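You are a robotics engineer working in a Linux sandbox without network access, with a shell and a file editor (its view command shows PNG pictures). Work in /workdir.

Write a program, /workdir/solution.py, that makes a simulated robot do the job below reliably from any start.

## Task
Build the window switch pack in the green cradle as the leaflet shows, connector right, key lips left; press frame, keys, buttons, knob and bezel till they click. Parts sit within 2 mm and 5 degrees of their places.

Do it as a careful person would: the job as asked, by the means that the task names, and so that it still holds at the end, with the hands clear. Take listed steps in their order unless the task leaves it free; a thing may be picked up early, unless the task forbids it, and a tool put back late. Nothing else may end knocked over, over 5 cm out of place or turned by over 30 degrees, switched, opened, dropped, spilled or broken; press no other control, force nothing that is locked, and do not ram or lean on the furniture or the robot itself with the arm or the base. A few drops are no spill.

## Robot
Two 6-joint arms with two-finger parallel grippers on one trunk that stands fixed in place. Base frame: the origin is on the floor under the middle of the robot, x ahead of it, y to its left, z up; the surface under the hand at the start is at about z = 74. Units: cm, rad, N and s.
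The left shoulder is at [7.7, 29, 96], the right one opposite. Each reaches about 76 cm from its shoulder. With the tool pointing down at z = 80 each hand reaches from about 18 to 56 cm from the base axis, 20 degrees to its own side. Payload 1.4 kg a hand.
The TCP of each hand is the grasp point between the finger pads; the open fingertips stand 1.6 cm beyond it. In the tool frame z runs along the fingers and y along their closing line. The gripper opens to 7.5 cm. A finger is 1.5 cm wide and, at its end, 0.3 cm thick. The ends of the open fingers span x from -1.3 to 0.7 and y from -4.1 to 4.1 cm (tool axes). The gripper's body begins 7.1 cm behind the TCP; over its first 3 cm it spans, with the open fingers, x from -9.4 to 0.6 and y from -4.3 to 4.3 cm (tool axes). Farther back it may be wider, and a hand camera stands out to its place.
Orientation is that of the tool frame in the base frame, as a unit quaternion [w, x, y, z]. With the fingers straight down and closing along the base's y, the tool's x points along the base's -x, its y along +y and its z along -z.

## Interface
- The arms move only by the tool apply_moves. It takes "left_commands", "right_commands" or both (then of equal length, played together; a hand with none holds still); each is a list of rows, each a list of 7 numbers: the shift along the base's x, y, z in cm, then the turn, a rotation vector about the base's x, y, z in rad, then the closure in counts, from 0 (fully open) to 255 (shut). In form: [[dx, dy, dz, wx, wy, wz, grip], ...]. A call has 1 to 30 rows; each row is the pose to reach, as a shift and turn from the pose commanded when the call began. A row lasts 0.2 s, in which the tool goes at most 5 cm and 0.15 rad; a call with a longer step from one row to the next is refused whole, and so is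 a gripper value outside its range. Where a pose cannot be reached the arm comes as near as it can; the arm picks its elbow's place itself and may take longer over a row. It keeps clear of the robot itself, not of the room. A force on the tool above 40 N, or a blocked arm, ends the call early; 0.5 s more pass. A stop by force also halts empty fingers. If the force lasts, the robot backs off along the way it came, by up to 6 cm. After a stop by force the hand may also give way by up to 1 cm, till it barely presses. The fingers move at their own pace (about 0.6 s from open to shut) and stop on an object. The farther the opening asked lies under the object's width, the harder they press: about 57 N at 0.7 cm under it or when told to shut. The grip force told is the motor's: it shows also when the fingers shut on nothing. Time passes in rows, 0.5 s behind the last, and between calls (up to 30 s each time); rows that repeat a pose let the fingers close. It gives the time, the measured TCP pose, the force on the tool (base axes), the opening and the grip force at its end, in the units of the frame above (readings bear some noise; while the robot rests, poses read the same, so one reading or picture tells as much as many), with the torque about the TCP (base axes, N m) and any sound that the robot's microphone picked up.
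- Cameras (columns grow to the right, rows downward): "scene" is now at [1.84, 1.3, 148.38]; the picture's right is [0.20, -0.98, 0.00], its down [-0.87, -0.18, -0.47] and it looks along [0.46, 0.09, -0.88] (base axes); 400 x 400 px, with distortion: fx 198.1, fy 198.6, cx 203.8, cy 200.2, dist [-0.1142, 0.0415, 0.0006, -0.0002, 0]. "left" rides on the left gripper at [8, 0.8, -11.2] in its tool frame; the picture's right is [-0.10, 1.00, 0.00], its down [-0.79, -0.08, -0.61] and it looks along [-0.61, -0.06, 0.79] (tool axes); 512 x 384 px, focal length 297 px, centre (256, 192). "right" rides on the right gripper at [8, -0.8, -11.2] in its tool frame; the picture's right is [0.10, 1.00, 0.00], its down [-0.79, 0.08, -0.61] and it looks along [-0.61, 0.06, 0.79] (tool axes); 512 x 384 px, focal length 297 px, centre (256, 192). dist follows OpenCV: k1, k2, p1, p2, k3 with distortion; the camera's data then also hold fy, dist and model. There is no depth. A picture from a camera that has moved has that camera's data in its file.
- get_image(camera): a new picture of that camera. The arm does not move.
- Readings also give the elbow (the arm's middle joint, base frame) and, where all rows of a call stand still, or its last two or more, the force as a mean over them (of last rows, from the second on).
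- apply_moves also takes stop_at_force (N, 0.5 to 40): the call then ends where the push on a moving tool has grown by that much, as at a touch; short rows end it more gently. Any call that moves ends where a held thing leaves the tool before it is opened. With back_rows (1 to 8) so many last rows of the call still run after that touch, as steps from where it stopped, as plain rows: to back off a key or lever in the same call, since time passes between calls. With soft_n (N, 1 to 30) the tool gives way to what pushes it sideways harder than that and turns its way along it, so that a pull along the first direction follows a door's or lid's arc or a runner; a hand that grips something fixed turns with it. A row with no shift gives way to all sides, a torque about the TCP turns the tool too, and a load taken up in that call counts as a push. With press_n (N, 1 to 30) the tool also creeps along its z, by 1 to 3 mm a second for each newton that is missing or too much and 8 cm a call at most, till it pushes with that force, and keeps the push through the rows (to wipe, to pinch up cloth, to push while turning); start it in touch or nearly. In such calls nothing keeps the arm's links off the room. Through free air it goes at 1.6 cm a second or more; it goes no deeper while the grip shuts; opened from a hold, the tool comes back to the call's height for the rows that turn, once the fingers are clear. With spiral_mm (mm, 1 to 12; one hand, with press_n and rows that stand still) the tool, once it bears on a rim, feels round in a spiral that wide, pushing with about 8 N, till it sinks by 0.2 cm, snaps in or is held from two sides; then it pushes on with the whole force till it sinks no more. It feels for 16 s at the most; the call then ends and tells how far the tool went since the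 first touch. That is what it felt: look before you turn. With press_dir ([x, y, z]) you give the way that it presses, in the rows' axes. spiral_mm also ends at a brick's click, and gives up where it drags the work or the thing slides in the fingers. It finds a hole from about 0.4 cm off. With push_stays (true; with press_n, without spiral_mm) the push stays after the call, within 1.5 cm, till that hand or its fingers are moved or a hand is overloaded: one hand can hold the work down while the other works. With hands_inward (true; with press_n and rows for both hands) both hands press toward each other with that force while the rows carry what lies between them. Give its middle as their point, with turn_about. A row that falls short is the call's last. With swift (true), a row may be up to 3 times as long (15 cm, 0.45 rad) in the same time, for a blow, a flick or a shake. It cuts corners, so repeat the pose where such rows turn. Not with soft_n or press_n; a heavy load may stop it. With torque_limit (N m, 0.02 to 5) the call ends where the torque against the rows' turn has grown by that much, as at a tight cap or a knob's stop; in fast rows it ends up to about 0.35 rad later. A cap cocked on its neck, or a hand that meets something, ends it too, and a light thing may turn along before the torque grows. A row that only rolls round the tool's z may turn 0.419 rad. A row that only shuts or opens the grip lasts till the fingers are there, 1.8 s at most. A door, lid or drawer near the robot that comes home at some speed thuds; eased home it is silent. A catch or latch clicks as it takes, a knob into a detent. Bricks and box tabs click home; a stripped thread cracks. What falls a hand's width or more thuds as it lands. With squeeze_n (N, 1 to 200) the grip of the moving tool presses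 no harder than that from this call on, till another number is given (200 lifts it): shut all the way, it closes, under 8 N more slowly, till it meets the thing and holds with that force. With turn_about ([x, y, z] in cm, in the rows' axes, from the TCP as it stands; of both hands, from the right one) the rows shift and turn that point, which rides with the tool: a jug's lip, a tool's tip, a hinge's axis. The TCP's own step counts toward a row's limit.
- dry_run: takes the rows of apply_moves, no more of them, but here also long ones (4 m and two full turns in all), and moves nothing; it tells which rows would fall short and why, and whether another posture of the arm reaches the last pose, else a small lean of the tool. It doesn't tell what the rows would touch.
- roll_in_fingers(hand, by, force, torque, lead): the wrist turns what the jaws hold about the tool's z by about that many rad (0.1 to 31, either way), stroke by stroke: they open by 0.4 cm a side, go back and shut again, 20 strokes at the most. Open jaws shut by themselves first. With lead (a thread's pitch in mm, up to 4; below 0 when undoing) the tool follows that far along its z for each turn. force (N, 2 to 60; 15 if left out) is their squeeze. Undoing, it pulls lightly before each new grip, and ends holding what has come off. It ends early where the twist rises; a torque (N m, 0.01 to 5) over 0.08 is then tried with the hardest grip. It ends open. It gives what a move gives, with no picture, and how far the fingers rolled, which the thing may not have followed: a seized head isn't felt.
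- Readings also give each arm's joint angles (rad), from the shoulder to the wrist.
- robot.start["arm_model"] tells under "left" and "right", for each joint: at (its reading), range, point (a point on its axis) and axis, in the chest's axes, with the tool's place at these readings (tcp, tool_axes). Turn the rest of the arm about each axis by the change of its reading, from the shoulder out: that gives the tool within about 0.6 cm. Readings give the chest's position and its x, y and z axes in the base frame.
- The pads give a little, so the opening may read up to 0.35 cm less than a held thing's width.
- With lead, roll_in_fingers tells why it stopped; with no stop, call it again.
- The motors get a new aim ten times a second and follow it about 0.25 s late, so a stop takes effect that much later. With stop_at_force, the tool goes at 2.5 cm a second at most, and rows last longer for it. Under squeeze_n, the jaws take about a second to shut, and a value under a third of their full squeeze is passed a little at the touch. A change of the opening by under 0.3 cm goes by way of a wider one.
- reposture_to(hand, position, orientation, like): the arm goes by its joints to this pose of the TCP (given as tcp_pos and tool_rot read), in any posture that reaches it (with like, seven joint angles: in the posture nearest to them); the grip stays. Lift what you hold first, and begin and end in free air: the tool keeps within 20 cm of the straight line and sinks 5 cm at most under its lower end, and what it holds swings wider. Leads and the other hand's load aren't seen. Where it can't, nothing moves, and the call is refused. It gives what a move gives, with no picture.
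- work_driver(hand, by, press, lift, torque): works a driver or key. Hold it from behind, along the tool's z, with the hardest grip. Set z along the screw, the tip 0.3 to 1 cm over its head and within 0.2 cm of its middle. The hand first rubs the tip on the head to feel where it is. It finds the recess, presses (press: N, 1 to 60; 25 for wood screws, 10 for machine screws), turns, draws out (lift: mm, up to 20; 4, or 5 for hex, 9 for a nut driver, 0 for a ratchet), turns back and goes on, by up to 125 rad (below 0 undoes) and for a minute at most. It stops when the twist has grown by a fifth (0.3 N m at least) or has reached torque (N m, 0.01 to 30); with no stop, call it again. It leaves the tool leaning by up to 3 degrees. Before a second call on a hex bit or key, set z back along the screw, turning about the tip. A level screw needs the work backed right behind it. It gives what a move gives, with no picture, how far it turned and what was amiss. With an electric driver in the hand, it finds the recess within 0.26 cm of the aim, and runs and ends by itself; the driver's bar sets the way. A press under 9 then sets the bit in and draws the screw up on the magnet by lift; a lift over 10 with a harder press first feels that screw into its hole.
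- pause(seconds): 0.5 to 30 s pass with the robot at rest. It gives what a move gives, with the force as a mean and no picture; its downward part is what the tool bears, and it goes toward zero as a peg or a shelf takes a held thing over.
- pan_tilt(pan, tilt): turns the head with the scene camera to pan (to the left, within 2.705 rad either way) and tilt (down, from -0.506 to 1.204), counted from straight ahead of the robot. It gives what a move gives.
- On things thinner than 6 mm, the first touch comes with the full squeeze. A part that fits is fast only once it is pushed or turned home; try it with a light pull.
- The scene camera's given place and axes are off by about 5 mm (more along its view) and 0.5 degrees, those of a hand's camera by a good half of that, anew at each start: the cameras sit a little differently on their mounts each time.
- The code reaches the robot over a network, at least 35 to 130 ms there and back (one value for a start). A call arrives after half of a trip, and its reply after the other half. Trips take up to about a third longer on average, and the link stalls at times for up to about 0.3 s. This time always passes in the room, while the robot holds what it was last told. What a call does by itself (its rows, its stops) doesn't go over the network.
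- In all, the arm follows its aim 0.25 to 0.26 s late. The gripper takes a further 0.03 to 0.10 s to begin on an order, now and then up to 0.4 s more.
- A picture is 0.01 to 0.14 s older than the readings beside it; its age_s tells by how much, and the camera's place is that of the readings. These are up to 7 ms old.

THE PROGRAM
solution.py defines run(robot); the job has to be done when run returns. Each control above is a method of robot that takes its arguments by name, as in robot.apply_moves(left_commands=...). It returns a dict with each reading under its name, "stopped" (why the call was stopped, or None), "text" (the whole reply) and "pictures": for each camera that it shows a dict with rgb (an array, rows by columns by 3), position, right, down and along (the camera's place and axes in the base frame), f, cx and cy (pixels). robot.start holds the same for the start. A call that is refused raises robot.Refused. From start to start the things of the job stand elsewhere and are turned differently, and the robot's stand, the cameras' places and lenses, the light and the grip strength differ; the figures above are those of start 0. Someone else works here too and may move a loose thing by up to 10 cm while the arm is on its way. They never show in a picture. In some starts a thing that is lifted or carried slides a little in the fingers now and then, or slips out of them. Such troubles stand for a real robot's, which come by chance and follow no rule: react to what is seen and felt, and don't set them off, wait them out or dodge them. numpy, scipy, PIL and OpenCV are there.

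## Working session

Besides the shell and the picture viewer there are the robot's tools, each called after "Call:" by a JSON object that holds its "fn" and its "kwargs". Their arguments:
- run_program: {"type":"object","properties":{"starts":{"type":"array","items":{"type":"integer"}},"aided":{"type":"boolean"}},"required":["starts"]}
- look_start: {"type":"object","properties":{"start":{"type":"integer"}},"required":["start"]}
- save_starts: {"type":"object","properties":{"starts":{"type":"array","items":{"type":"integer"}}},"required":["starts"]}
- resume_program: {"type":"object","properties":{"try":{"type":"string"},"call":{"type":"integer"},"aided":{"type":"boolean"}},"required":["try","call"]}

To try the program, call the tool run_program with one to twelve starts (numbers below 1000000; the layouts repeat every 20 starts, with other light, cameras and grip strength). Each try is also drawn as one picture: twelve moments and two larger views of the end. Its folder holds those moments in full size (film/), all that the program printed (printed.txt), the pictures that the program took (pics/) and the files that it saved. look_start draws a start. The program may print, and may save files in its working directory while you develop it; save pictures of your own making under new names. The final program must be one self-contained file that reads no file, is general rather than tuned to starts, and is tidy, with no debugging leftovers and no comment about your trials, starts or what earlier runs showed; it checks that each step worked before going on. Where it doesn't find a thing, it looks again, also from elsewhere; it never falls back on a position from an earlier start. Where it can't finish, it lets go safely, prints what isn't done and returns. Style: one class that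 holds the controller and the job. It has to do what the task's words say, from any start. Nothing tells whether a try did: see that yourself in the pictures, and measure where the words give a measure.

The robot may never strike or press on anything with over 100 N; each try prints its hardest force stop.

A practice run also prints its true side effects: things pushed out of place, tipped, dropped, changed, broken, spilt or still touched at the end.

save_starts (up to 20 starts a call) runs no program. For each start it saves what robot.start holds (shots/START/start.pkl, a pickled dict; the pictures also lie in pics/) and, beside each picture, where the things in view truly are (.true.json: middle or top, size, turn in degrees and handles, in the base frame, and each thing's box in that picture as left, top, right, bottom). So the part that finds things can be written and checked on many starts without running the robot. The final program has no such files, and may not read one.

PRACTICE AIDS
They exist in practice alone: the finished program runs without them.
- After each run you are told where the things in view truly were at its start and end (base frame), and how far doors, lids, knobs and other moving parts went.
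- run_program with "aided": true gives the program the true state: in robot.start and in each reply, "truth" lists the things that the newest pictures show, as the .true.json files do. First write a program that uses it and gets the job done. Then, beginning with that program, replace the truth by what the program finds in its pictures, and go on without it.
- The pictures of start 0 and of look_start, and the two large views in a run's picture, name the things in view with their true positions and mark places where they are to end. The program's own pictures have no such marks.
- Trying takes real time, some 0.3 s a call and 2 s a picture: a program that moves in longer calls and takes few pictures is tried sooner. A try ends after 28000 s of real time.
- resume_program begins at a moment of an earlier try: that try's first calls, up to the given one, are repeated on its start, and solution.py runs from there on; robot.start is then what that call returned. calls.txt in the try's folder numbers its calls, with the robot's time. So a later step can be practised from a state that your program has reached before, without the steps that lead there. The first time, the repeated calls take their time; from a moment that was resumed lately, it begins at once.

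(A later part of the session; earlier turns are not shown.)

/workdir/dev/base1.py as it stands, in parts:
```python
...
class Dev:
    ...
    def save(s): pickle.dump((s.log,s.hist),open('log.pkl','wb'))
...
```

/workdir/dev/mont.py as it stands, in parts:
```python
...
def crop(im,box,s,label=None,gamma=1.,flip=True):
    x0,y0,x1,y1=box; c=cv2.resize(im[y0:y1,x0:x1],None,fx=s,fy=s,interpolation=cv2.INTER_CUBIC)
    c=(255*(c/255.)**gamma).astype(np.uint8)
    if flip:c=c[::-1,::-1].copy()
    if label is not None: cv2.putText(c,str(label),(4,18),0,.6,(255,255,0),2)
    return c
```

View /workdir/dev/sheet.png

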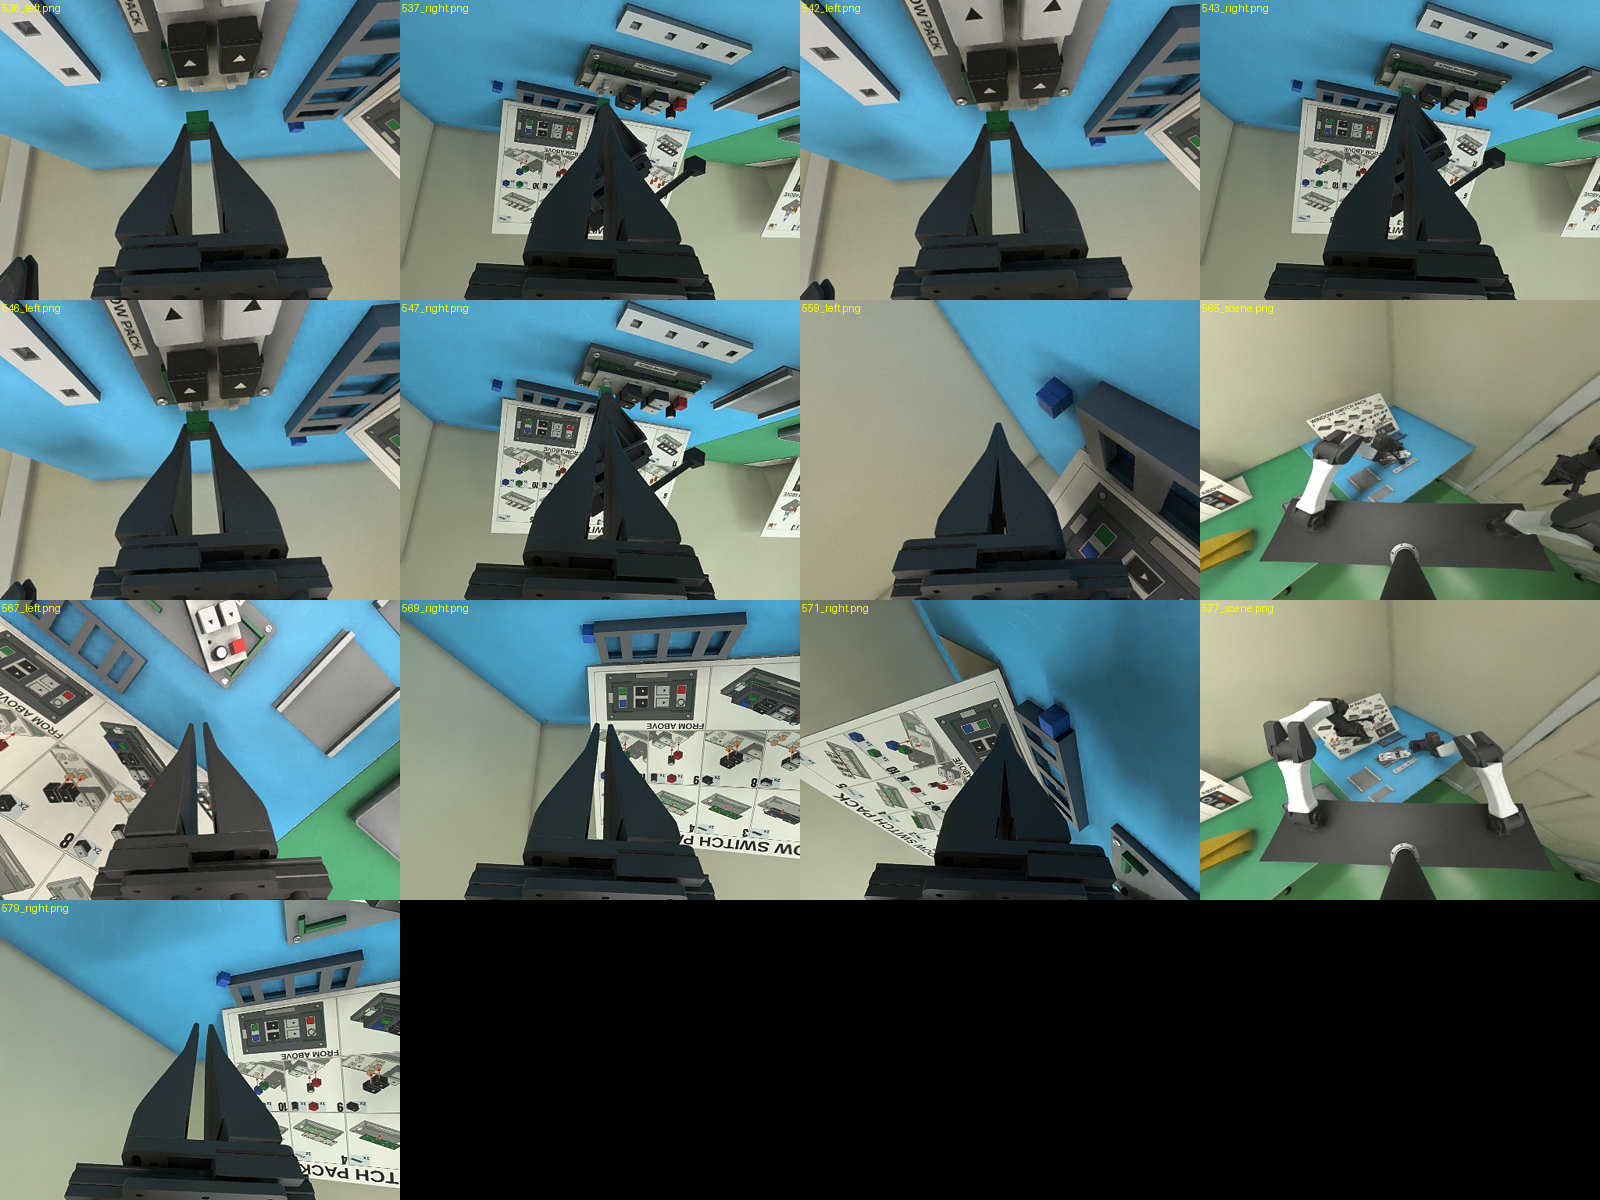

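```bash
cd /workdir/dev; cat src/e_kin.py src/f_move.py; cat ../runs/041_start211/pics/559_left.json
```

```text
# ------------------------------------------------------------------------------------------------------ kinematics

TURNING = [0, 1, 3, 4, 5, 6]
STRETCHED = np.array([0, 0, np.pi / 2, 0, np.pi / 2, 0])
LEAST_BEND = 0.28  # of the elbow; a straighter arm does not follow its aims
STRIDE = np.array([0.2, 0.11, 0.13, 0.2, 0.2, 0.2])  # rad in a row, at most
STIFFNESS = np.array([8000.0, 8000, 8000, 1000, 1000, 1000])  # N cm per rad
FRICTION = np.array([50, 65, 70, 9, 9, 10.5])  # N cm, without load
DRAG = np.array([[0, -5, -6, 0, 0, 0], [0, -1, -1, 0, 0, 0]]) / 1000  # rad more than that, forth and back
BACKLASH = np.array([2.9, 1.2, 0.4, 0.9, 1.1, 1.1]) / 1000
FLEX = np.array([0, 0.5, 0, 7, 4, 0]) / 1000  # rad per N m, unseen by the motors


def chain(links, joints):
    """Pose of the tool, and a point and the axis of each joint."""
    place, points, axes = np.eye(4), np.empty((6, 3)), np.empty((6, 3))
    for k, (point, axis, angle) in enumerate(zip(links.points, links.axes, joints - links.at)):
        points[k], axes[k] = moved(place, point), place[:3, :3] @ axis
        turn = rotation(axis * angle)
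        place = place @ pose(point - turn @ point, turn)
    return place @ links.tool, points, axes


def jacobian(links, joints, point):
    _, points, axes = chain(links, joints)
    return np.vstack([np.cross(axes, point - points).T, axes.T])


def tool_poses(links, joints):
    """Like chain, for many sets of joint angles at once, but only the tool's poses."""
    place = np.eye(4)
    for point, axis, angle in zip(links.points, links.axes, np.moveaxis(joints - links.at, -1, 0)[..., None, None]):
        twist = np.block([[np.cross(np.eye(3), axis), np.cross(point, axis)[:, None]], [np.zeros(4)]])
        place = place @ (np.eye(4) + np.sin(angle) * twist + (1 - np.cos(angle)) * twist @ twist)
    return place @ links.tool


def arm_links(model, chest):
    """The arm's description, with the lengths that its closed inverse needs."""
    links = Record(at=np.array(model["at"])[TURNING], points=np.array(model["point"])[TURNING] + chest,
                   axes=unit(np.array(model["axis"])[TURNING]), limits=np.array(model["range"])[TURNING],
                   tool=pose(np.array(model["tcp"]) + chest, squared_up(np.array(model["tool_axes"]).T)))
    tool, points, axes = chain(links, STRETCHED)
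    forearm = points[3] - points[2]
    links.base = np.array([*points[0, :2], points[1, 2]])
    links.signs = np.sign([axes[0, 2], axes[4, 2], axes[5, 0]])
    links.shoulder, links.upper = points[1, 0] - points[0, 0], points[2, 2] - points[1, 2]
    links.fore, links.crook = norm(forearm), np.arctan2(forearm[2], forearm[0])
    links.wrist = points[4, 0] - points[3, 0]
    links.pivot = moved(inverse(tool), (points[4, 0], points[3, 1], points[3, 2]))
    return links


def solve_joints(links, tools):
    """Joint angles for one tool pose or many, and how far (rad) they stay from the limits; negative if out of reach."""
    pivot = tools[..., :3, :3] @ links.pivot + tools[..., :3, 3] - links.base
    azimuth = np.arctan2(pivot[..., 1], pivot[..., 0])
    cos, sin = np.cos(azimuth)[..., None], np.sin(azimuth)[..., None]
    outward, sideways = cos * tools[..., 0, :3] + sin * tools[..., 1, :3], cos * tools[..., 1, :3] - sin * tools[..., 0, :3]
    dip = np.arctan2(-tools[..., 2, 2], outward[..., 2])
    hinge = np.sin(dip)[..., None] * outward + np.cos(dip)[..., None] * tools[..., 2, :3]
    ahead = norm(pivot[..., :2]) - links.shoulder - links.wrist * np.cos(dip)
    above = pivot[..., 2] + links.wrist * np.sin(dip)
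    stretch = (ahead ** 2 + above ** 2 - links.upper ** 2 - links.fore ** 2) / (2 * links.upper * links.fore)
    needed_bend = np.arccos(np.clip(stretch, -1, 1)) - np.maximum(stretch - 1, 0)
    bend = np.maximum(needed_bend, LEAST_BEND)
    lean = np.arctan2(ahead, above) - np.arctan2(links.fore * np.sin(bend), links.upper + links.fore * np.cos(bend))
    joints = np.stack([links.signs[0] * azimuth, lean, bend + links.crook, dip + np.pi / 2 - lean - bend - links.crook,
                       np.pi / 2 + links.signs[1] * np.arcsin(np.clip(sideways[..., 2], -1, 1)),
                       links.signs[2] * np.arctan2(hinge[..., 1], -hinge[..., 0])], -1)
    slack = np.minimum(joints - links.limits[:, 0], links.limits[:, 1] - joints).min(-1)
    return joints, np.minimum(slack, needed_bend - LEAST_BEND - 0.06)


def weight_torques(links, joints):
    """Rough torque (N m) that the arm's own weight puts on each joint."""
    tool, points, axes = chain(links, joints)
    torques = np.zeros(6)
    for carriers, mass, centre in ((2, 1.3, points[2]), (3, 0.9, points[3]), (4, 0.5, moved(tool, links.pivot)),
                                   (6, 0.8, moved(tool, (-4, 0, -10)))):
        lever = centre - points[:carriers]
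        torques[:carriers] += 0.0981 * mass * (axes[:carriers, 1] * lever[:, 0] - axes[:carriers, 0] * lever[:, 1])
    return torques


def tool_turn(yaw, pitch):
    """Fingers down, the camera looking along yaw, then the fingertips swung forward by pitch."""
    ahead, side = (np.stack([np.cos(angle), np.sin(angle), 0 * angle], -1) for angle in (yaw, yaw + np.pi / 2))
    cos, sin, up = np.cos(pitch)[..., None], np.sin(pitch)[..., None], np.array([0, 0, 1])
    return np.stack([-cos * ahead - sin * up, side, sin * ahead - cos * up], -1)


def folded_pose(links, outward=0, rise=0):
    """The pose of a hand that is drawn back in front of its shoulder; it may be turned away from the other arm, or raised."""
    return pose(links.base, (0, 0, outward * np.sign(links.base[1]))) @ pose((21, 0, 5 + rise), tool_turn(0, 0.1 + 0.06 * rise))


def arm_spheres(links, tools, joints):
    """Centres and radii of spheres that cover the arm and its hand."""
    azimuth, lean, dip = links.signs[0] * joints[..., 0], joints[..., 1:2], joints[..., 1:4].sum(-1, keepdims=True) - np.pi / 2
    outward, up = np.stack([np.cos(azimuth), np.sin(azimuth), 0 * azimuth], -1), np.array([0, 0, 1])
    elbow = links.base + (links.shoulder + links.upper * np.sin(lean)) * outward + links.upper * np.cos(lean) * up
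    wrist = carried(tools, links.pivot[None])[..., 0, :] - links.wrist * (np.cos(dip) * outward - np.sin(dip) * up)
    forearm = elbow[..., None, :] + np.linspace(0, 1, 6)[:, None] * (wrist - elbow)[..., None, :]
    upper_arm = links.base + np.linspace(0, 0.75, 4)[:, None] * (elbow - links.base)[..., None, :]
    centres = np.concatenate([carried(tools, HAND_SPHERES[:, :3]), forearm, upper_arm], -2)
    return centres, np.r_[HAND_SPHERES[:, 3], [5.0] * 10]


def finger_points(gap):
    """Points on the outside of both fingers and on the lowest edges of the palm and the camera, in the tool frame."""
    return np.vstack([(FINGER_SKIN + (0, gap / 2, 0)) * (1, side, 1) for side in BOTH] + [KNUCKLES])


def distance_to(things, points):
    """Distance from each point to the nearest of the things, never too large; negative inside."""
    nearest = np.full(points.shape[:-1], 99.0)
    for thing in things:
        low, high, local = thing.shape.low, thing.shape.high, moved(inverse(world(thing)), points)
        beyond = np.abs(local - (low + high) / 2) - (high - low) / 2
        distance = np.array(norm(np.maximum(beyond, 0)) + np.minimum(beyond.max(-1), 0))
        near = distance < 1.5
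        if near.any():
            to_solids = [(local[near] @ part.normals.T - part.levels).max(-1) for part in thing.shape.solids]
            distance[near] = np.maximum(distance[near], np.min(to_solids, 0))
        nearest = np.minimum(nearest, distance)
    return nearest


def eased(length):
    """Fractions of a way in steps of at most 1 / length, with a gentle start and end."""
    speeds = np.r_[0.5, np.ones(int(max(length - 0.35, 0))), 0.6, 0.25] if length > 0.4 else np.array([0.7, 0.3])
    return np.cumsum(speeds) / speeds.sum()


def line_between(start, end, step):
    change = offset(start, end)
    return np.array([start @ pose(change[:3] * part, change[3:] * part)
                     for part in eased(max(norm(change[:3]) / step, norm(change[3:]) / 0.12))])


def cheapest(costs, extra):
    """Cost and index of the cheapest option. extra(*index) is a further cost, worked out only where it can matter."""
    best = (np.inf, (0,) * costs.ndim)
    for index in zip(*np.unravel_index(np.argsort(costs, axis=None)[:400], costs.shape)):
        if costs[index] >= best[0]:
            break
        best = min(best, (costs[index] + extra(*index), index))
    return best


# ----------------------------------------------------------------------------------------------------------- grips

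def grip_from_above(x, y, level, facing, pitch):
    """The tool pose with the pads around a point and the fingers' lowest corner at a level."""
    turn = tool_turn(facing, pitch)
    tip = turn @ (0.3 * np.clip(pitch / 0.45, -1, 1), 0, FINGER_END - 0.35)
    return pose((x - tip[0], y - tip[1], level + FINGER_END * np.cos(pitch) + FINGER_HALF * abs(np.sin(pitch))), turn)


@functools.cache
def grips_on(kind):
    """The ways to hold a part: tool poses in its frame, widths, costs, and whether it can be built in so."""
    grips, low, high, pitches = [], SHAPES[kind].low, SHAPES[kind].high, np.radians(np.arange(-30, 51, 5))
    for rank, (places, facings, width, top, bites) in enumerate(HANDLES[kind.split()[-1]]):
        for place, facing, bite, pitch in itertools.product(places, np.radians(facings), bites, pitches):
            x, y = np.append(place, 0)[:2]
            cost = (bites[0] - bite) * (2 + 12 * abs(pitch)) + 0.04 * abs(x) + abs(y) + 0.8 * (rank > 1)
            grips.append((grip_from_above(x, y, top - bite, facing, pitch), width, cost, rank == 0))
    if kind in LONG:
        width, top = HANDLES[kind][0][2:4]
        fallen = [(ON_TOP, width, top / 2 - min(0.9, high[2])), (ON_SIDE, top, width / 2 - 1.4), (ON_SIDE.T, top, width / 2 - 1.4)]
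        lies, places = fallen[:1] if kind in THIN else fallen, (-5.8, -4.2, -2.5, 2.5, 4.2, 5.8)
        for (lie, across, level), x, facing, pitch in itertools.product(lies, places, np.radians(ALONG), pitches[2::2]):
            tool = pose((0, 0, top / 2), lie.T) @ grip_from_above(x, 0, level, facing, pitch)
            grips.append((tool, across, 0.2 * abs(abs(x) - 4.2) + 4 * abs(pitch) * (high[2] < 0.5), False))
    else:
        sides = [rotation((0, 0, yaw)) for yaw in np.radians(ALL_ROUND)] + [ON_SIDE, ON_SIDE.T]
        rises = (0, 0.3) if kind == "pusher" else (0,)
        for side, pitch, rise in itertools.product(sides, np.radians(np.arange(5, 360, 15)), rises):
            turn, middle = side @ tool_turn(0, pitch), (low + high) / 2 + (0, 0, rise)
            room = ((high - low) / 2 - FINGER_HALF * np.abs(turn[:, 0])) / np.abs(turn[:, 2]).clip(0.01)
            depth = min(0.4, room[np.abs(turn[:, 2]) > 0.6].min())
            grips.append((pose(middle + turn[:, 2] * (depth - FINGER_END), turn), abs(turn[:, 1] @ (high - low)),
                          0.2 + 0.4 * ("key" in kind and abs(turn[1, 1]) < 0.5), False))
    return Record(**dict(zip(("tools", "widths", "costs", "final"), map(np.array, zip(*grips)))))


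# --------------------------------------------------------------------------------------------------------- the job

OPEN = 7.5
NARROW = 0.6
CLEAR, CRUISE = TABLE + 5.5, TABLE + 10.5  # heights that are safe at rest and on the move
HOVER = 2.6  # over a grip, where the hand stops to look at the part
STAND_OFF = pose((0, 0, -7))  # behind a grip in the air
FAR = 66  # from a shoulder; beyond this few grips are within reach
REGRIP = 1.2  # the cost of putting a part down and taking it anew
HAND_CAMERA = Record(focal=297, centre=np.array([256, 192]))  # nominal, for planning views only
HAND_SIGMA = np.array([0.06, 0.06, 0.06, 0.003, 0.003, 0.003])  # how far a calibrated hand strays from its readings


class Setback(Exception):
    """A step did not work out; the job looks again and tries anew."""


class SwitchPackBuilder:
    """Drives both arms by what the cameras show, and builds the pack."""

    def __init__(self, robot):
        self.robot = robot
        self.mishaps = (Setback, robot.Refused, ValueError, IndexError)  # the last two: a fit or a plan with nothing to go on
        self.snaps = self.pops = self.setbacks = 0
        self.arms = []
        for name in ("left", "right"):
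            links = arm_links(robot.start["arm_model"][name], np.round(robot.start["chest position"]))
            self.arms.append(Record(name=name, links=links, opening=OPEN, held=None, adrift=True, gains=None,
                                    zero=np.zeros(6), stand_error=np.zeros(5), stand=np.eye(4), trim=np.eye(4),
                                    lead=np.zeros(6), drag=DRAG.copy(), moves=np.zeros((2, 6)), views=[]))
        self.note(robot.start)
        for arm in self.arms:
            camera = picture_view(robot.start["pictures"][arm.name]).local
            arm.mount = node(inverse(chain(arm.links, arm.joints)[0]) @ camera, sigma=[0.25, 0.25, 0.4] + [0.003] * 3)
            arm.aim, arm.folded = arm.joints, folded_pose(arm.links)
        self.bench = self.cradle = self.mat = self.doubt = self.clutter = self.promise = self.bare = None
        self.stray = None  # the kind of part that has given trouble, and so may lie anyhow
        self.room = [node(np.eye(4), shape=SHAPES["chest"])]  # the leaflet and the walls follow once they are seen
        self.things, self.built, self.sightings, self.failures = [], [], [], []
        self.random = np.random.default_rng(0)

    # ------------------------------------------------------------------------------------------------------ moving

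    def other(self, arm):
        return self.arms[arm is self.arms[0]]

    def note(self, reply):
        """Takes in the readings and counts clicks. The joint angles are rounded, so they are trimmed to the position."""
        self.reply = reply
        self.snaps += reply.get("heard", "").count("snap")
        self.pops += reply.get("heard", "").count("pop")
        for arm in self.arms:
            joints, tcp = np.array(reply[arm.name + "_joint angles"])[TURNING], np.array(reply[arm.name + "_tcp_pos"])
            lever = jacobian(arm.links, joints, tcp)[:3]
            miss = tcp - chain(arm.links, joints)[0][:3, 3]
            arm.joints = joints + lever.T @ np.linalg.solve(lever @ lever.T + 100 * np.eye(3), miss)
            arm.gap = reply[arm.name + "_finger_gap"]

    def tool(self, arm):
        """Where the hand truly is, as far as is known."""
        joints = arm.joints + arm.zero + FLEX * weight_torques(arm.links, arm.joints) - BACKLASH * arm.lead
        return arm.stand @ chain(arm.links, joints)[0] @ arm.trim

    def readings_for(self, arm, tool):
        joints = self.reach(arm, tool @ inverse(arm.trim))[0]
        return joints - FLEX * weight_torques(arm.links, joints)

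    def reach(self, arm, tools):
        """Joint angles for true tool poses, how far they stay from their limits, and the elbow's bend."""
        joints, slack = solve_joints(arm.links, inverse(arm.stand) @ tools)
        joints = joints - arm.zero
        limits = np.minimum(joints - arm.links.limits[:, 0], arm.links.limits[:, 1] - joints).min(-1)
        return joints, np.where(slack > -0.1, limits, -1), joints[..., 2] - arm.links.crook

    def friction(self, arm, joints):
        """How far each joint trails its aim."""
        return (FRICTION + 15 * np.abs(weight_torques(arm.links, joints))) / STIFFNESS

    def send(self, arm, aims):
        """Sends aims for the joints, one a row, with more rows between them where a step would be too long."""
        def steps(a, b):
            step = offset(chain(arm.links, a)[0], chain(arm.links, b)[0])
            stops = np.linspace(a, b, int(max(norm(step[:3]) / 4.9, norm(step[3:]) / 0.147, *np.abs(b - a) / STRIDE)) + 2)
            return [b] if len(stops) == 2 else [aim for pair in itertools.pairwise(stops) for aim in steps(*pair)]

        lowest = np.maximum(arm.links.limits[:, 0] + 0.01, np.where(np.arange(6) == 2, arm.links.crook + LEAST_BEND - 0.02, -9))
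        aims = [arm.aim, *np.clip(aims, lowest, arm.links.limits[:, 1] - 0.01)]
        aims = [aim for pair in itertools.pairwise(aims) for aim in steps(*pair)]
        for batch in np.array_split(aims, (len(aims) + 29) // 30):
            start, *goals = (chain(arm.links, aim)[0] for aim in [arm.aim, *batch])
            rows = [[*map(float, goal[:3, 3] - start[:3, 3]), *map(float, rotvec(goal[:3, :3] @ start[:3, :3].T)),
                     round(255 * (1 - arm.opening / OPEN))] for goal in goals]
            self.note(self.robot.apply_moves(**{arm.name + "_commands": rows}))
            arm.aim = batch[-1]
            if self.reply["stopped"] or any("out of reach" in key for key in self.reply):
                for halted in self.arms if self.reply["stopped"] else [arm]:
                    halted.aim, halted.adrift = halted.joints, True
                raise Setback(f"the {arm.name} arm stopped short: {self.reply['stopped'] or 'out of reach'}")

    def anchor(self, arm):
        """Rows count from the last aim; this sets that aim to a known pose."""
        joints, tool = arm.joints, chain(arm.links, arm.joints)[0]
        turn = rotvec(tool[:3, :3])
        quaternion = [np.cos(norm(turn) / 2), *unit(turn) * np.sin(norm(turn) / 2)]
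        self.note(self.robot.reposture_to(hand=arm.name, position=tool[:3, 3].tolist(), orientation=[*map(float, quaternion)],
                                          like=self.reply[arm.name + "_joint angles"]))
        arm.aim, arm.adrift = joints, False

    def follow(self, arm, tools, rest=1):
        """Leads the hand through true poses in free air. Each joint is aimed ahead by what its friction holds it back;
        what it still falls short by tunes the next moves.
        """
        aims, last, lead, run = [], arm.joints - BACKLASH * arm.lead, arm.lead, np.zeros(6)
        for tool in tools:
            joints = self.readings_for(arm, tool)
            lead = np.clip(lead + (joints - last) / 0.002, -1, 1)
            aims.append(joints + lead * (BACKLASH + self.friction(arm, joints) + np.where(lead > 0, *arm.drag)))
            last, run = joints, run * (run * (joints - last) > 0) + joints - last
        self.send(arm, aims + aims[-1:] * rest)
        telling = np.array([run > 0.02, run < -0.02]) & (not arm.adrift)
        arm.lead, arm.moves = lead, arm.moves + telling
        short = np.clip((last + BACKLASH * lead - arm.joints) * lead, -0.01, 0.01)
        arm.drag += telling * short / np.minimum(arm.moves + 2, 10)

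    def glide(self, arm, target, step=0.45):
        """A slow straight move."""
        self.follow(arm, line_between(self.tool(arm), target, step))

    def margins(self, arm, tools):
        """For each tool pose, what the arm has to spare (cm) toward the room, the other arm and its joints' limits."""
        return np.array([self.clearance(arm, tools) - 1.5, self.separation(arm, tools) - 3, 20 * self.reach(arm, tools)[1]])

    def best_route(self, arm, target):
        """The plainest route that is within reach and keeps clear of the room and of the other arm."""
        @functools.cache
        def route(level, side):
            aside = 10 * unit(np.cross((target - self.tool(arm))[:3, 3], (0, 0, 1)))
            return self.route(arm, target, CRUISE + (0, 4, 9.5, -2.5)[level], (0 * aside, aside, -aside, np.array([0, 8, 0]))[side])

        def trouble(*choice):
            shortfall = (2, 1, 2) @ np.maximum(-self.margins(arm, route(*choice)), 0)
            return shortfall.max() + 0.05 * shortfall.sum()

        return route(*cheapest(np.add.outer((0, 0.2, 0.4, 0.7), (0, 0.4, 0.4, 0.4)), trouble)[1])

    def is_clear(self, arm, target):
        """Whether the route to a pose keeps off the other arm, or at least comes no nearer to it."""
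        separation = self.separation(arm, self.best_route(arm, target))
        return separation.min() > min(separation[0] - 0.5, 0.7)

    def nudge(self, arm, steps):
        """Turns single joints by a few mrad with a short pulse, while friction holds the others."""
        way, friction = np.sign(steps), self.friction(arm, arm.joints)
        lead = np.where(way != 0, 0.8 * way, np.clip(arm.lead, -0.8, 0.8))
        steps = steps + BACKLASH * (lead - arm.lead)
        hold = arm.joints + lead * friction * (0.6, 0, 0, 0.25, 0.6, 0.6)
        pulse = arm.joints + way * (friction + (np.abs(steps) - (0.0008, 0, 0, 0.0027, 0.0005, 0.0003)) / 0.42)
        self.send(arm, [hold, np.where(way != 0, pulse, hold), hold + steps])
        arm.lead = lead

    def settle(self, arm, target, point, measure, tries=8):
        """Nudges the light joints until the hand is at the target; returns what is left, as a share of what is allowed.

        measure turns the shift of the point (tool frame) and the turn of the hand into such shares.
        """
        scatter, light = np.array([1.5, 0, 0, 2.5, 1.7, 1.7]) / 1000, [0, 3, 4, 5]
        choices = [list(some) for count in range(1, 5) for some in itertools.combinations(light, count)]
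        for left in range(tries, -1, -1):
            tool = self.tool(arm)
            miss = measure @ np.r_[moved(target, point) - moved(tool, point), rotvec(target[:3, :3] @ tool[:3, :3].T)]
            if norm(miss) < 1 or not left:
                break
            lever = measure @ jacobian(arm.links, arm.joints, moved(tool, point))
            best, steps = 0.95 * miss @ miss, np.zeros(6)
            for some in choices:
                part = lever[:, some]
                turns = np.clip(np.linalg.solve(part.T @ part + 600 * np.eye(len(some)), part.T @ miss), -0.018, 0.018)
                cost = norm(miss - part @ turns) ** 2 + 0.15 * ((part * scatter[some]) ** 2).sum() + 600 * turns @ turns
                if cost < best:
                    best, steps = cost, np.eye(6)[:, some] @ turns
            if not steps.any():
                break
            self.nudge(arm, steps)
        return norm(miss)

    def as_read(self, arm, tools):
        """The poses that the robot would read for true ones. It keeps clear of itself by these."""
        return tool_poses(arm.links, self.reach(arm, tools)[0])

    def clearance(self, arm, tools, opening=None):
        """How far the arm stays from the room, from its own shoulder and from the folded other arm, for each tool pose."""
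        (centres, radii), (read, _) = (self.outline(arm, poses, opening) for poses in (tools, self.as_read(arm, tools)))
        distances = np.minimum(distance_to(self.room, centres), distance_to(self.room[:1], read) + 0.3)
        camera = carried(tools, arm.mount.local[None, :3, 3])
        room = np.minimum((distances - radii).min(-1), norm(centres[..., -4:, :] - camera).min(-1) - 9.5)
        near = norm(tools[..., :2, 3] - self.other(arm).folded[:2, 3]) < 30
        room[near] = np.minimum(room[near], self.separation(arm, tools[near], self.other(arm).folded))
        return room

    def separation(self, arm, tools, other_tool=None, with_load=True):
        """How much farther than needed the arm stays from the other one, for each tool pose."""
        def between(own, others):
            (centres, radii), (other_centres, other_radii) = self.outline(arm, own), self.outline(other, others, None, with_load)
            distances = cdist(centres.reshape(-1, 3), other_centres) - 1.25 * other_radii
            return (distances.min(1).reshape(centres.shape[:-1]) - 1.25 * radii).min(-1)

        other = self.other(arm)
        other_tool = self.tool(other) if other_tool is None else other_tool
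        return np.minimum(between(tools, other_tool) - 1, between(self.as_read(arm, tools), self.as_read(other, other_tool)) - 2)

    def outline(self, arm, tools, opening=None, with_load=True):
        """Centres and radii of spheres that cover the arm, from what it holds to the upper arm."""
        centres, radii = arm_spheres(arm.links, tools, solve_joints(arm.links, tools)[0])
        half = (opening or max(arm.opening, arm.gap)) / 2
        tips = np.array([(*corner, 0.3) for corner in self.load_corners(arm) if with_load]
                        + [(x, side * half, z, radius) for side in BOTH for x, z, radius in FINGER_SPHERES])
        return np.concatenate([carried(tools, tips[:, :3]), centres], -2), np.r_[tips[:, 3], radii]

    def load_corners(self, arm):
        """The corners of the held part, if any, in the tool frame."""
        return moved(arm.held.local, box_corners(arm.held.shape)) if arm.held else np.zeros((0, 3))

    def route(self, arm, target, height=CRUISE, bow=np.zeros(3)):
        """Poses from where the hand is: up to the height, across in a bow that swerves so, and down to the target."""
        points = np.vstack([finger_points(max(arm.opening, arm.gap)), self.load_corners(arm)])

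        def lifted(tool):
            return raised(tool, max(0, height - moved(tool, points)[:, 2].min()))

        start = self.tool(arm)
        first, last = lifted(start), lifted(target)
        way = last[:3, 3] - first[:3, 3]
        ends = solve_joints(arm.links, np.array([first, last]))[0]
        turns = [chain(arm.links, ends[0] + (ends[1] - ends[0]) * part)[0] for part in np.linspace(0, 1, 6)]
        angle = sum(norm(offset(a, b)[3:]) for a, b in itertools.pairwise(turns))
        across = []
        for part in eased(max(norm([way + 3 * bow, way - 3 * bow]).max() / 4.2, angle / 0.125)):
            swung = chain(arm.links, ends[0] + (ends[1] - ends[0]) * part)[0]
            straight = lifted(pose(first[:3, 3] + way * part + bow * np.sin(np.pi * part), swung[:3, :3]))
            across.append(straight if solve_joints(arm.links, straight)[1] > 0.05 or bow.any() else lifted(swung))
        up = list(line_between(start, first, 2.5)) if first[2, 3] > start[2, 3] + 0.3 else []
        down = list(line_between(last, target, 1.5)) if last[2, 3] > target[2, 3] else []
        return np.array(up + across + down)

    def back_away(self, arm):
        """Brings a hand that has been stopped into free air: up, and then away from what is near."""
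        if self.tool(arm)[2, 3] < CLEAR + 2.5:
            with contextlib.suppress(Setback):
                self.lift_off(arm, CLEAR + 3.5 - self.tool(arm)[2, 3])
        tools = np.array([pose(shift) @ self.tool(arm) for shift in itertools.product((0, 4, -4), (0, 4, -4), (0, 4))])
        self.glide(arm, tools[np.minimum(self.margins(arm, tools), 1).sum(0).argmax()], 1.5)

    def travel(self, arm, target, insist=False):
        """Takes the hand to a pose through free air; the other arm makes way if need be."""
        other = self.other(arm)
        if not insist and self.separation(arm, np.array([*self.route(arm, target), raised(target, -2.5)])).min() < 3:
            with contextlib.suppress(Setback):
                self.withdraw(other)
                if self.separation(arm, self.best_route(arm, target)).min() < 2:
                    self.travel(other, folded_pose(other.links, rise=13), insist=True)
        if arm.adrift:
            self.back_away(arm)
            with contextlib.suppress(*[self.robot.Refused] * insist):
                self.anchor(arm)
        self.follow(arm, self.best_route(arm, target), 2)
        if norm((chain(arm.links, arm.aim)[0] - chain(arm.links, arm.joints)[0])[:3, 3]) > 5:
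            self.send(arm, [arm.joints])
            raise Setback(f"the {arm.name} hand was held up on its way")

    def withdraw(self, arm):
        """Folds the arm back in front of its shoulder; the other arm goes first if it is in the way."""
        other = self.other(arm)
        if norm(arm.folded[:3, 3] - self.tool(arm)[:3, 3]) > 3:
            if not self.is_clear(arm, arm.folded) and self.is_clear(other, other.folded):
                self.travel(other, other.folded, insist=True)
            self.travel(arm, arm.folded, insist=True)

    def vantages(self, arm, point, distance, pixel, count=5000):
        """Tool poses within reach from which the hand's camera shows a point at about that distance and pixel.

        With them come the directions from the point to the camera, and a cost for straying and for a long way.
        """
        radial = point - arm.links.base
        turns = tool_turn(np.arctan2(radial[1], radial[0]) + self.random.normal(0, 1, count), self.random.uniform(-0.4, 1.4, count))
        stray = self.random.normal(0, 1, (count, 3))
        sights = unit(np.c_[pixel + stray[:, :2] * (30, 22) - HAND_CAMERA.centre, np.full(count, HAND_CAMERA.focal)])
        sights *= distance * np.exp(0.18 * stray[:, 2:])
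        tools = np.tile(np.eye(4), (count, 1, 1))
        tools[:, :3, :3], tools[:, :3, 3] = turns, point - np.einsum("nij,nj->ni", turns, moved(arm.mount.local, sights))
        joints, slack, bend = self.reach(arm, tools)
        lowest = np.minimum(tools[:, 2, 3] - 2, (carried(tools, HAND_SPHERES[:, :3])[..., 2] - HAND_SPHERES[:, 3]).min(1))
        good = np.flatnonzero((slack > 0.1) & (bend > 0.45) & (lowest > CLEAR))
        good = good[self.clearance(arm, tools[good]) > 2.5]
        cost = stray ** 2 @ (0.08, 0.08, 0.25) + 0.4 * np.abs(joints - arm.joints).max(1) + 0.3 * np.abs(joints[:, 5])
        return tools[good], unit(carried(tools[good], arm.mount.local[None, :3, 3])[:, 0] - point), cost[good]
{"position": [58.99, -0.44, 79.25], "right": [-0.0474, 0.658, -0.7515], "down": [-0.0866, 0.7468, 0.6593], "along": [0.9951, 0.0964, 0.0215], "f": 296.6, "cx": 256.0, "cy": 192.0, "age_s": 0.032}
```

```bash
cd /workdir/dev; cat src/h_plan.py; python3 -c "
from PIL import Image
a=Image.open('/workdir/runs/041_start211/pics/565_scene.png').crop((120,130,270,280)).resize((750,750),Image.LANCZOS)
b=Image.open('/workdir/runs/041_start211/pics/577_scene.png').crop((120,130,270,280)).resize((750,750),Image.LANCZOS)
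c=Image.new('RGB',(1500,750));c.paste(a,(0,0));c.paste(b,(750,0));c.save('sheet.png')"
```

```text
    # ---------------------------------------------------------------------------------------------------- planning

    def seat(self, step):
        """Where a part belongs, given where the part that guides it has been seen."""
        base = world(self.base_of(step))
        return pose((*base[:2, 3], TABLE), (0, 0, heading(base))) @ step.seat

    def base_of(self, step):
        return next(thing for thing in [self.cradle] + self.built if thing.kind == step.base)

    def besides(self, thing):
        return [other for other in self.things if other is not thing]

    def posture_costs(self, arm, tools, care=1):
        """How badly the arm stands at tool poses near the table; a stretched arm moves less exactly."""
        cost = np.full(tools.shape[:-2], np.inf)
        over_table = (tools[..., 2, :3] @ HAND_SPHERES[:, :3].T - HAND_SPHERES[:, 3]).min(-1) + tools[..., 2, 3] - TABLE
        possible = (over_table > 0.4) & (tools[..., 2, 2] < 0)
        if possible.any():
            _, slack, bend = self.reach(arm, tools[possible])
            reached = (slack > 0.05) & (bend > LEAST_BEND + 0.01)
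            possible[possible] = reached
            room = np.minimum(self.clearance(arm, tools[possible], NARROW), over_table[possible])
            strain = care * 0.25 / bend ** 2 + 30 * np.maximum(0.42 - bend, 0) + 3 * np.maximum(0.25 - slack, 0)
            cost[possible] = strain[reached] + np.maximum(1.3 - room, 0) + np.where(room > 0.2, 0, np.inf)
        return cost + care * (tools[..., 2, 0] + 0.2) ** 2

    def finger_room(self, tool, width, obstacles):
        """The opening that leaves the fingers most room between the part and the obstacles, and that room."""
        openings = np.minimum(width + np.array([0.35, 0.6, 0.9, 1.3, 1.8]), OPEN)
        points = np.array([moved(tool, finger_points(opening)) for opening in openings])
        to_chest = distance_to(self.room[:1], points + (0, 0, HOVER)) - 0.8
        distances = np.minimum(distance_to(obstacles + self.room[1:2], points), to_chest)
        rooms = np.minimum(distances.min(1), (openings - width) / 2)
        return openings[(rooms + 0.02 * openings).argmax()], rooms.max()

    def crowding_cost(self, tool, width, obstacles):
        """How badly other things stand in the way of a grip."""
        hand_room = (distance_to(obstacles, moved(tool, HAND_SPHERES[:, :3])) - HAND_SPHERES[:, 3]).min()
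        room = min(self.finger_room(tool, width, obstacles)[1], hand_room)
        return 3 * max(0.5 - room, 0) + 20 * max(0.1 - room, 0)

    def rests_for(self, thing):
        """Poses in which a part could be put down, on the mat or, for the flat parts, on the rails; and a cost for each.

        Mat that has not been seen to be bare is the last resort.
        """
        others, cells, shape = self.besides(thing), self.cells(), thing.shape
        spots = cells[self.on_mat(cells, 3) & (distance_to(others, cells) > 3.3)]
        turns = [resting(thing.kind, rotation((0, 0, yaw)) @ lie, (0, 0, 0)) for yaw in np.radians(np.arange(0, 360, 15))
                 for lie, _ in LIES["key"][:6 if has_tumbled(thing) else 1]]
        rests = self.random.permutation((np.array([pose((*spot[:2], TABLE)) for spot in spots])[:, None] @ turns).reshape(-1, 4, 4))
        grid = [np.linspace(shape.low[0], shape.high[0], 12), (-3, -1, 1, 3)] if thing.kind in LONG else [(-1.5, 0, 1.5)] * 2
        footprint = np.array(list(itertools.product(*grid, [0.5])))
        points = carried(rests, footprint)
        index = (moved(inverse(self.bench.local), points)[..., 1::-1] - self.mat[0, ::-1] - 1) / 2
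        bare = ndimage.map_coordinates(self.bare, np.moveaxis(index, -1, 0), order=0).all(1)
        free, on_rails, count = self.on_mat(points, 1).all(1), [], 1500 if has_tumbled(thing) else 600
        if thing.kind in LONG:
            free &= distance_to(others, points - (0, 0, 0.3)).min(1) > 1
            on_rails = [world(rails) @ pose((0, y, rails.shape.high[2]), (0, 0, yaw)) for rails in others for y in (-3.5, 0, 3.5)
                        for yaw in (0, np.pi) if rails.kind == "rails" and "pad" not in self.missing()]
            on_rails = [rest for rest in on_rails
                        if distance_to([other for other in others if other.kind != "rails"], moved(rest, footprint)).min() > 1]
        sure = [*on_rails, *rests[free & bare][:count]]
        rests = np.array([*sure, *rests[free & ~bare][:count // 2]]).reshape(-1, 4, 4)
        by_wall = np.maximum(11 - distance_to(self.room[1:], rests[:, :3, 3]), 0)
        return rests, 0.2 * by_wall + 5 * (np.arange(len(rests)) >= len(sure))

    def grip_costs(self, kind, places, care=1, tilt=np.eye(4)):
        """How badly the arm would stand, for each place of a part, each arm and each grip."""
        tools = places[:, None] @ (grips_on(kind).tools @ tilt)
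        lowest = tools[..., 2, 3] + FINGER_END * tools[..., 2, 2] - FINGER_HALF * np.abs(tools[..., 2, 0])
        return np.stack([self.posture_costs(arm, tools, care) + np.where(lowest > TABLE - 0.06, 0, np.inf) for arm in self.arms], 1)

    def misgivings(self, kind, places):
        """What speaks against each grip itself, in the same order; more if one like it has just failed."""
        grips = grips_on(kind)
        tools, costs = places[:, None] @ grips.tools, np.tile(grips.costs, (len(places), 2, 1))
        for arm, tool in self.failures:
            costs[:, int(arm is self.arms[1])] += np.exp(-((tools - tool) ** 2 @ (8, 8, 8, 0.1)).sum(-1))
        return costs

    def awkwardness(self, thing, shift=(0, 0, 0)):
        """The cost of the best grip on a part that lies on the mat, after a shift."""
        grips, place = grips_on(thing.kind), pose(shift) @ raised(world(thing), TABLE - foot_of(thing))
        return cheapest(self.grip_costs(thing.kind, place[None])[0] + grips.costs,
                        lambda _, k: self.crowding_cost(place @ grips.tools[k], grips.widths[k], self.besides(thing)))[0]

    def plan(self, thing, step):
        """Which arm takes a part and how; and, unless it can be built in so, where it is put down for a new grip.

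        The hand can hardly swing by a right angle, so a part that has tumbled is let go a little tilted.
        """
        grips, obstacles = grips_on(thing.kind), self.besides(thing)
        place = raised(world(thing), max(0, TABLE - foot_of(thing)))

        def crowding(where, k):
            return self.crowding_cost(where @ grips.tools[k], grips.widths[k], obstacles)

        def crowding_at_rest(n):
            return crowding(rests[n], k) + crowding(rests[n], (retaking[n] + onward).min(0).argmin())

        def chosen(rest):
            return Record(thing=thing, arm=self.arms[side], grip=grips.tools[k], width=grips.widths[k], overturned=overturned,
                          rest=rest, cost=cost)

        taking = (self.grip_costs(thing.kind, place[None]) + self.misgivings(thing.kind, place[None]))[0]
        overturned = thing.kind in LONG and place[2, 2] < 0.6
        direct = self.grip_costs(thing.kind, self.seat(step)[None], 3)[0] + np.where(grips.final, 0, np.inf)
        onward = direct = np.zeros_like(direct) if overturned else direct
        cost, (side, k) = cheapest(taking + direct, lambda _, k: crowding(place, k))
        plan = chosen(None)
        if not overturned and cost > direct.min() + REGRIP + taking.min():
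            rests, doubts = self.rests_for(thing)
            tilt = pose(FINGERTIP, (0, -0.1 * has_tumbled(thing), 0)) @ pose(-FINGERTIP)
            squarely = self.grip_costs(thing.kind, rests)
            putting = self.grip_costs(thing.kind, rests, 1, tilt) if has_tumbled(thing) else squarely
            retaking = squarely + self.misgivings(thing.kind, rests)
            for _ in range(4):
                via = REGRIP + putting + (2 * doubts + (retaking + onward).min((1, 2)))[:, None, None]
                onward = np.minimum(direct, via.min(0, initial=np.inf))
            cost, (side, k) = cheapest(taking + onward, lambda _, k: crowding(place, k))
            if onward[side, k] < direct[side, k]:
                extra, n = cheapest(via[:, side, k] - onward[side, k], crowding_at_rest)
                if cost + extra < plan.cost:
                    plan = chosen(rests[n] @ grips.tools[k] @ tilt @ inverse(grips.tools[k]))
        return plan

    def plan_meeting(self, giver):
        """A pose in the air for a flat part that is held from the wrong side, and the other hand's grip on it there."""
        def is_free(arm, tools):
            tools = np.stack([tools, tools @ STAND_OFF])
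            _, slack, bend = self.reach(arm, tools)
            free = (slack > 0.15) & (bend > 0.5) & (carried(tools, HAND_SPHERES[:, :3])[..., 2].min(-1) > CRUISE)
            free[free] = self.clearance(arm, tools[free], OPEN) > 3
            return free.all(0)

        def cost(plan):
            tool = plan.place @ plan.grip
            room = self.separation(taker, np.array([tool, tool @ STAND_OFF]), plan.place @ own, with_load=False).min()
            return plan.cost + (tool @ taker.mount.local)[2, 2] + max(5 - room, 0)

        taker, thing, own, grips = self.other(giver), giver.held, inverse(giver.held.local), grips_on(giver.held.kind)
        useful = np.flatnonzero((grips.tools[:, 2, 2] < -0.7) & (grips.tools[:, 2, 0] < 0.01) & (grips.widths > 4)
                                & (np.abs(grips.tools[:, 0, 3] - own[0, 3]) > 5.5))
        places = np.array([pose(self.random.uniform((26, -18, TABLE + 14), (50, 18, TABLE + 36)), turn)
                           for turn in self.random.normal(0, 1.5, (40000, 3))])
        places = places[is_free(giver, places @ own)]
        options = self.random.permutation(np.argwhere(is_free(taker, places[:, None] @ grips.tools[useful])))[:800]
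        if not len(options):
            raise Setback(f"the {thing.kind} cannot be turned over")
        return min((Record(thing=thing, arm=taker, place=places[n], grip=grips.tools[useful[k]] @ pose((0, 0, 0.2)),
                           width=grips.widths[useful[k]], cost=grips.costs[useful[k]]) for n, k in options), key=cost)
```

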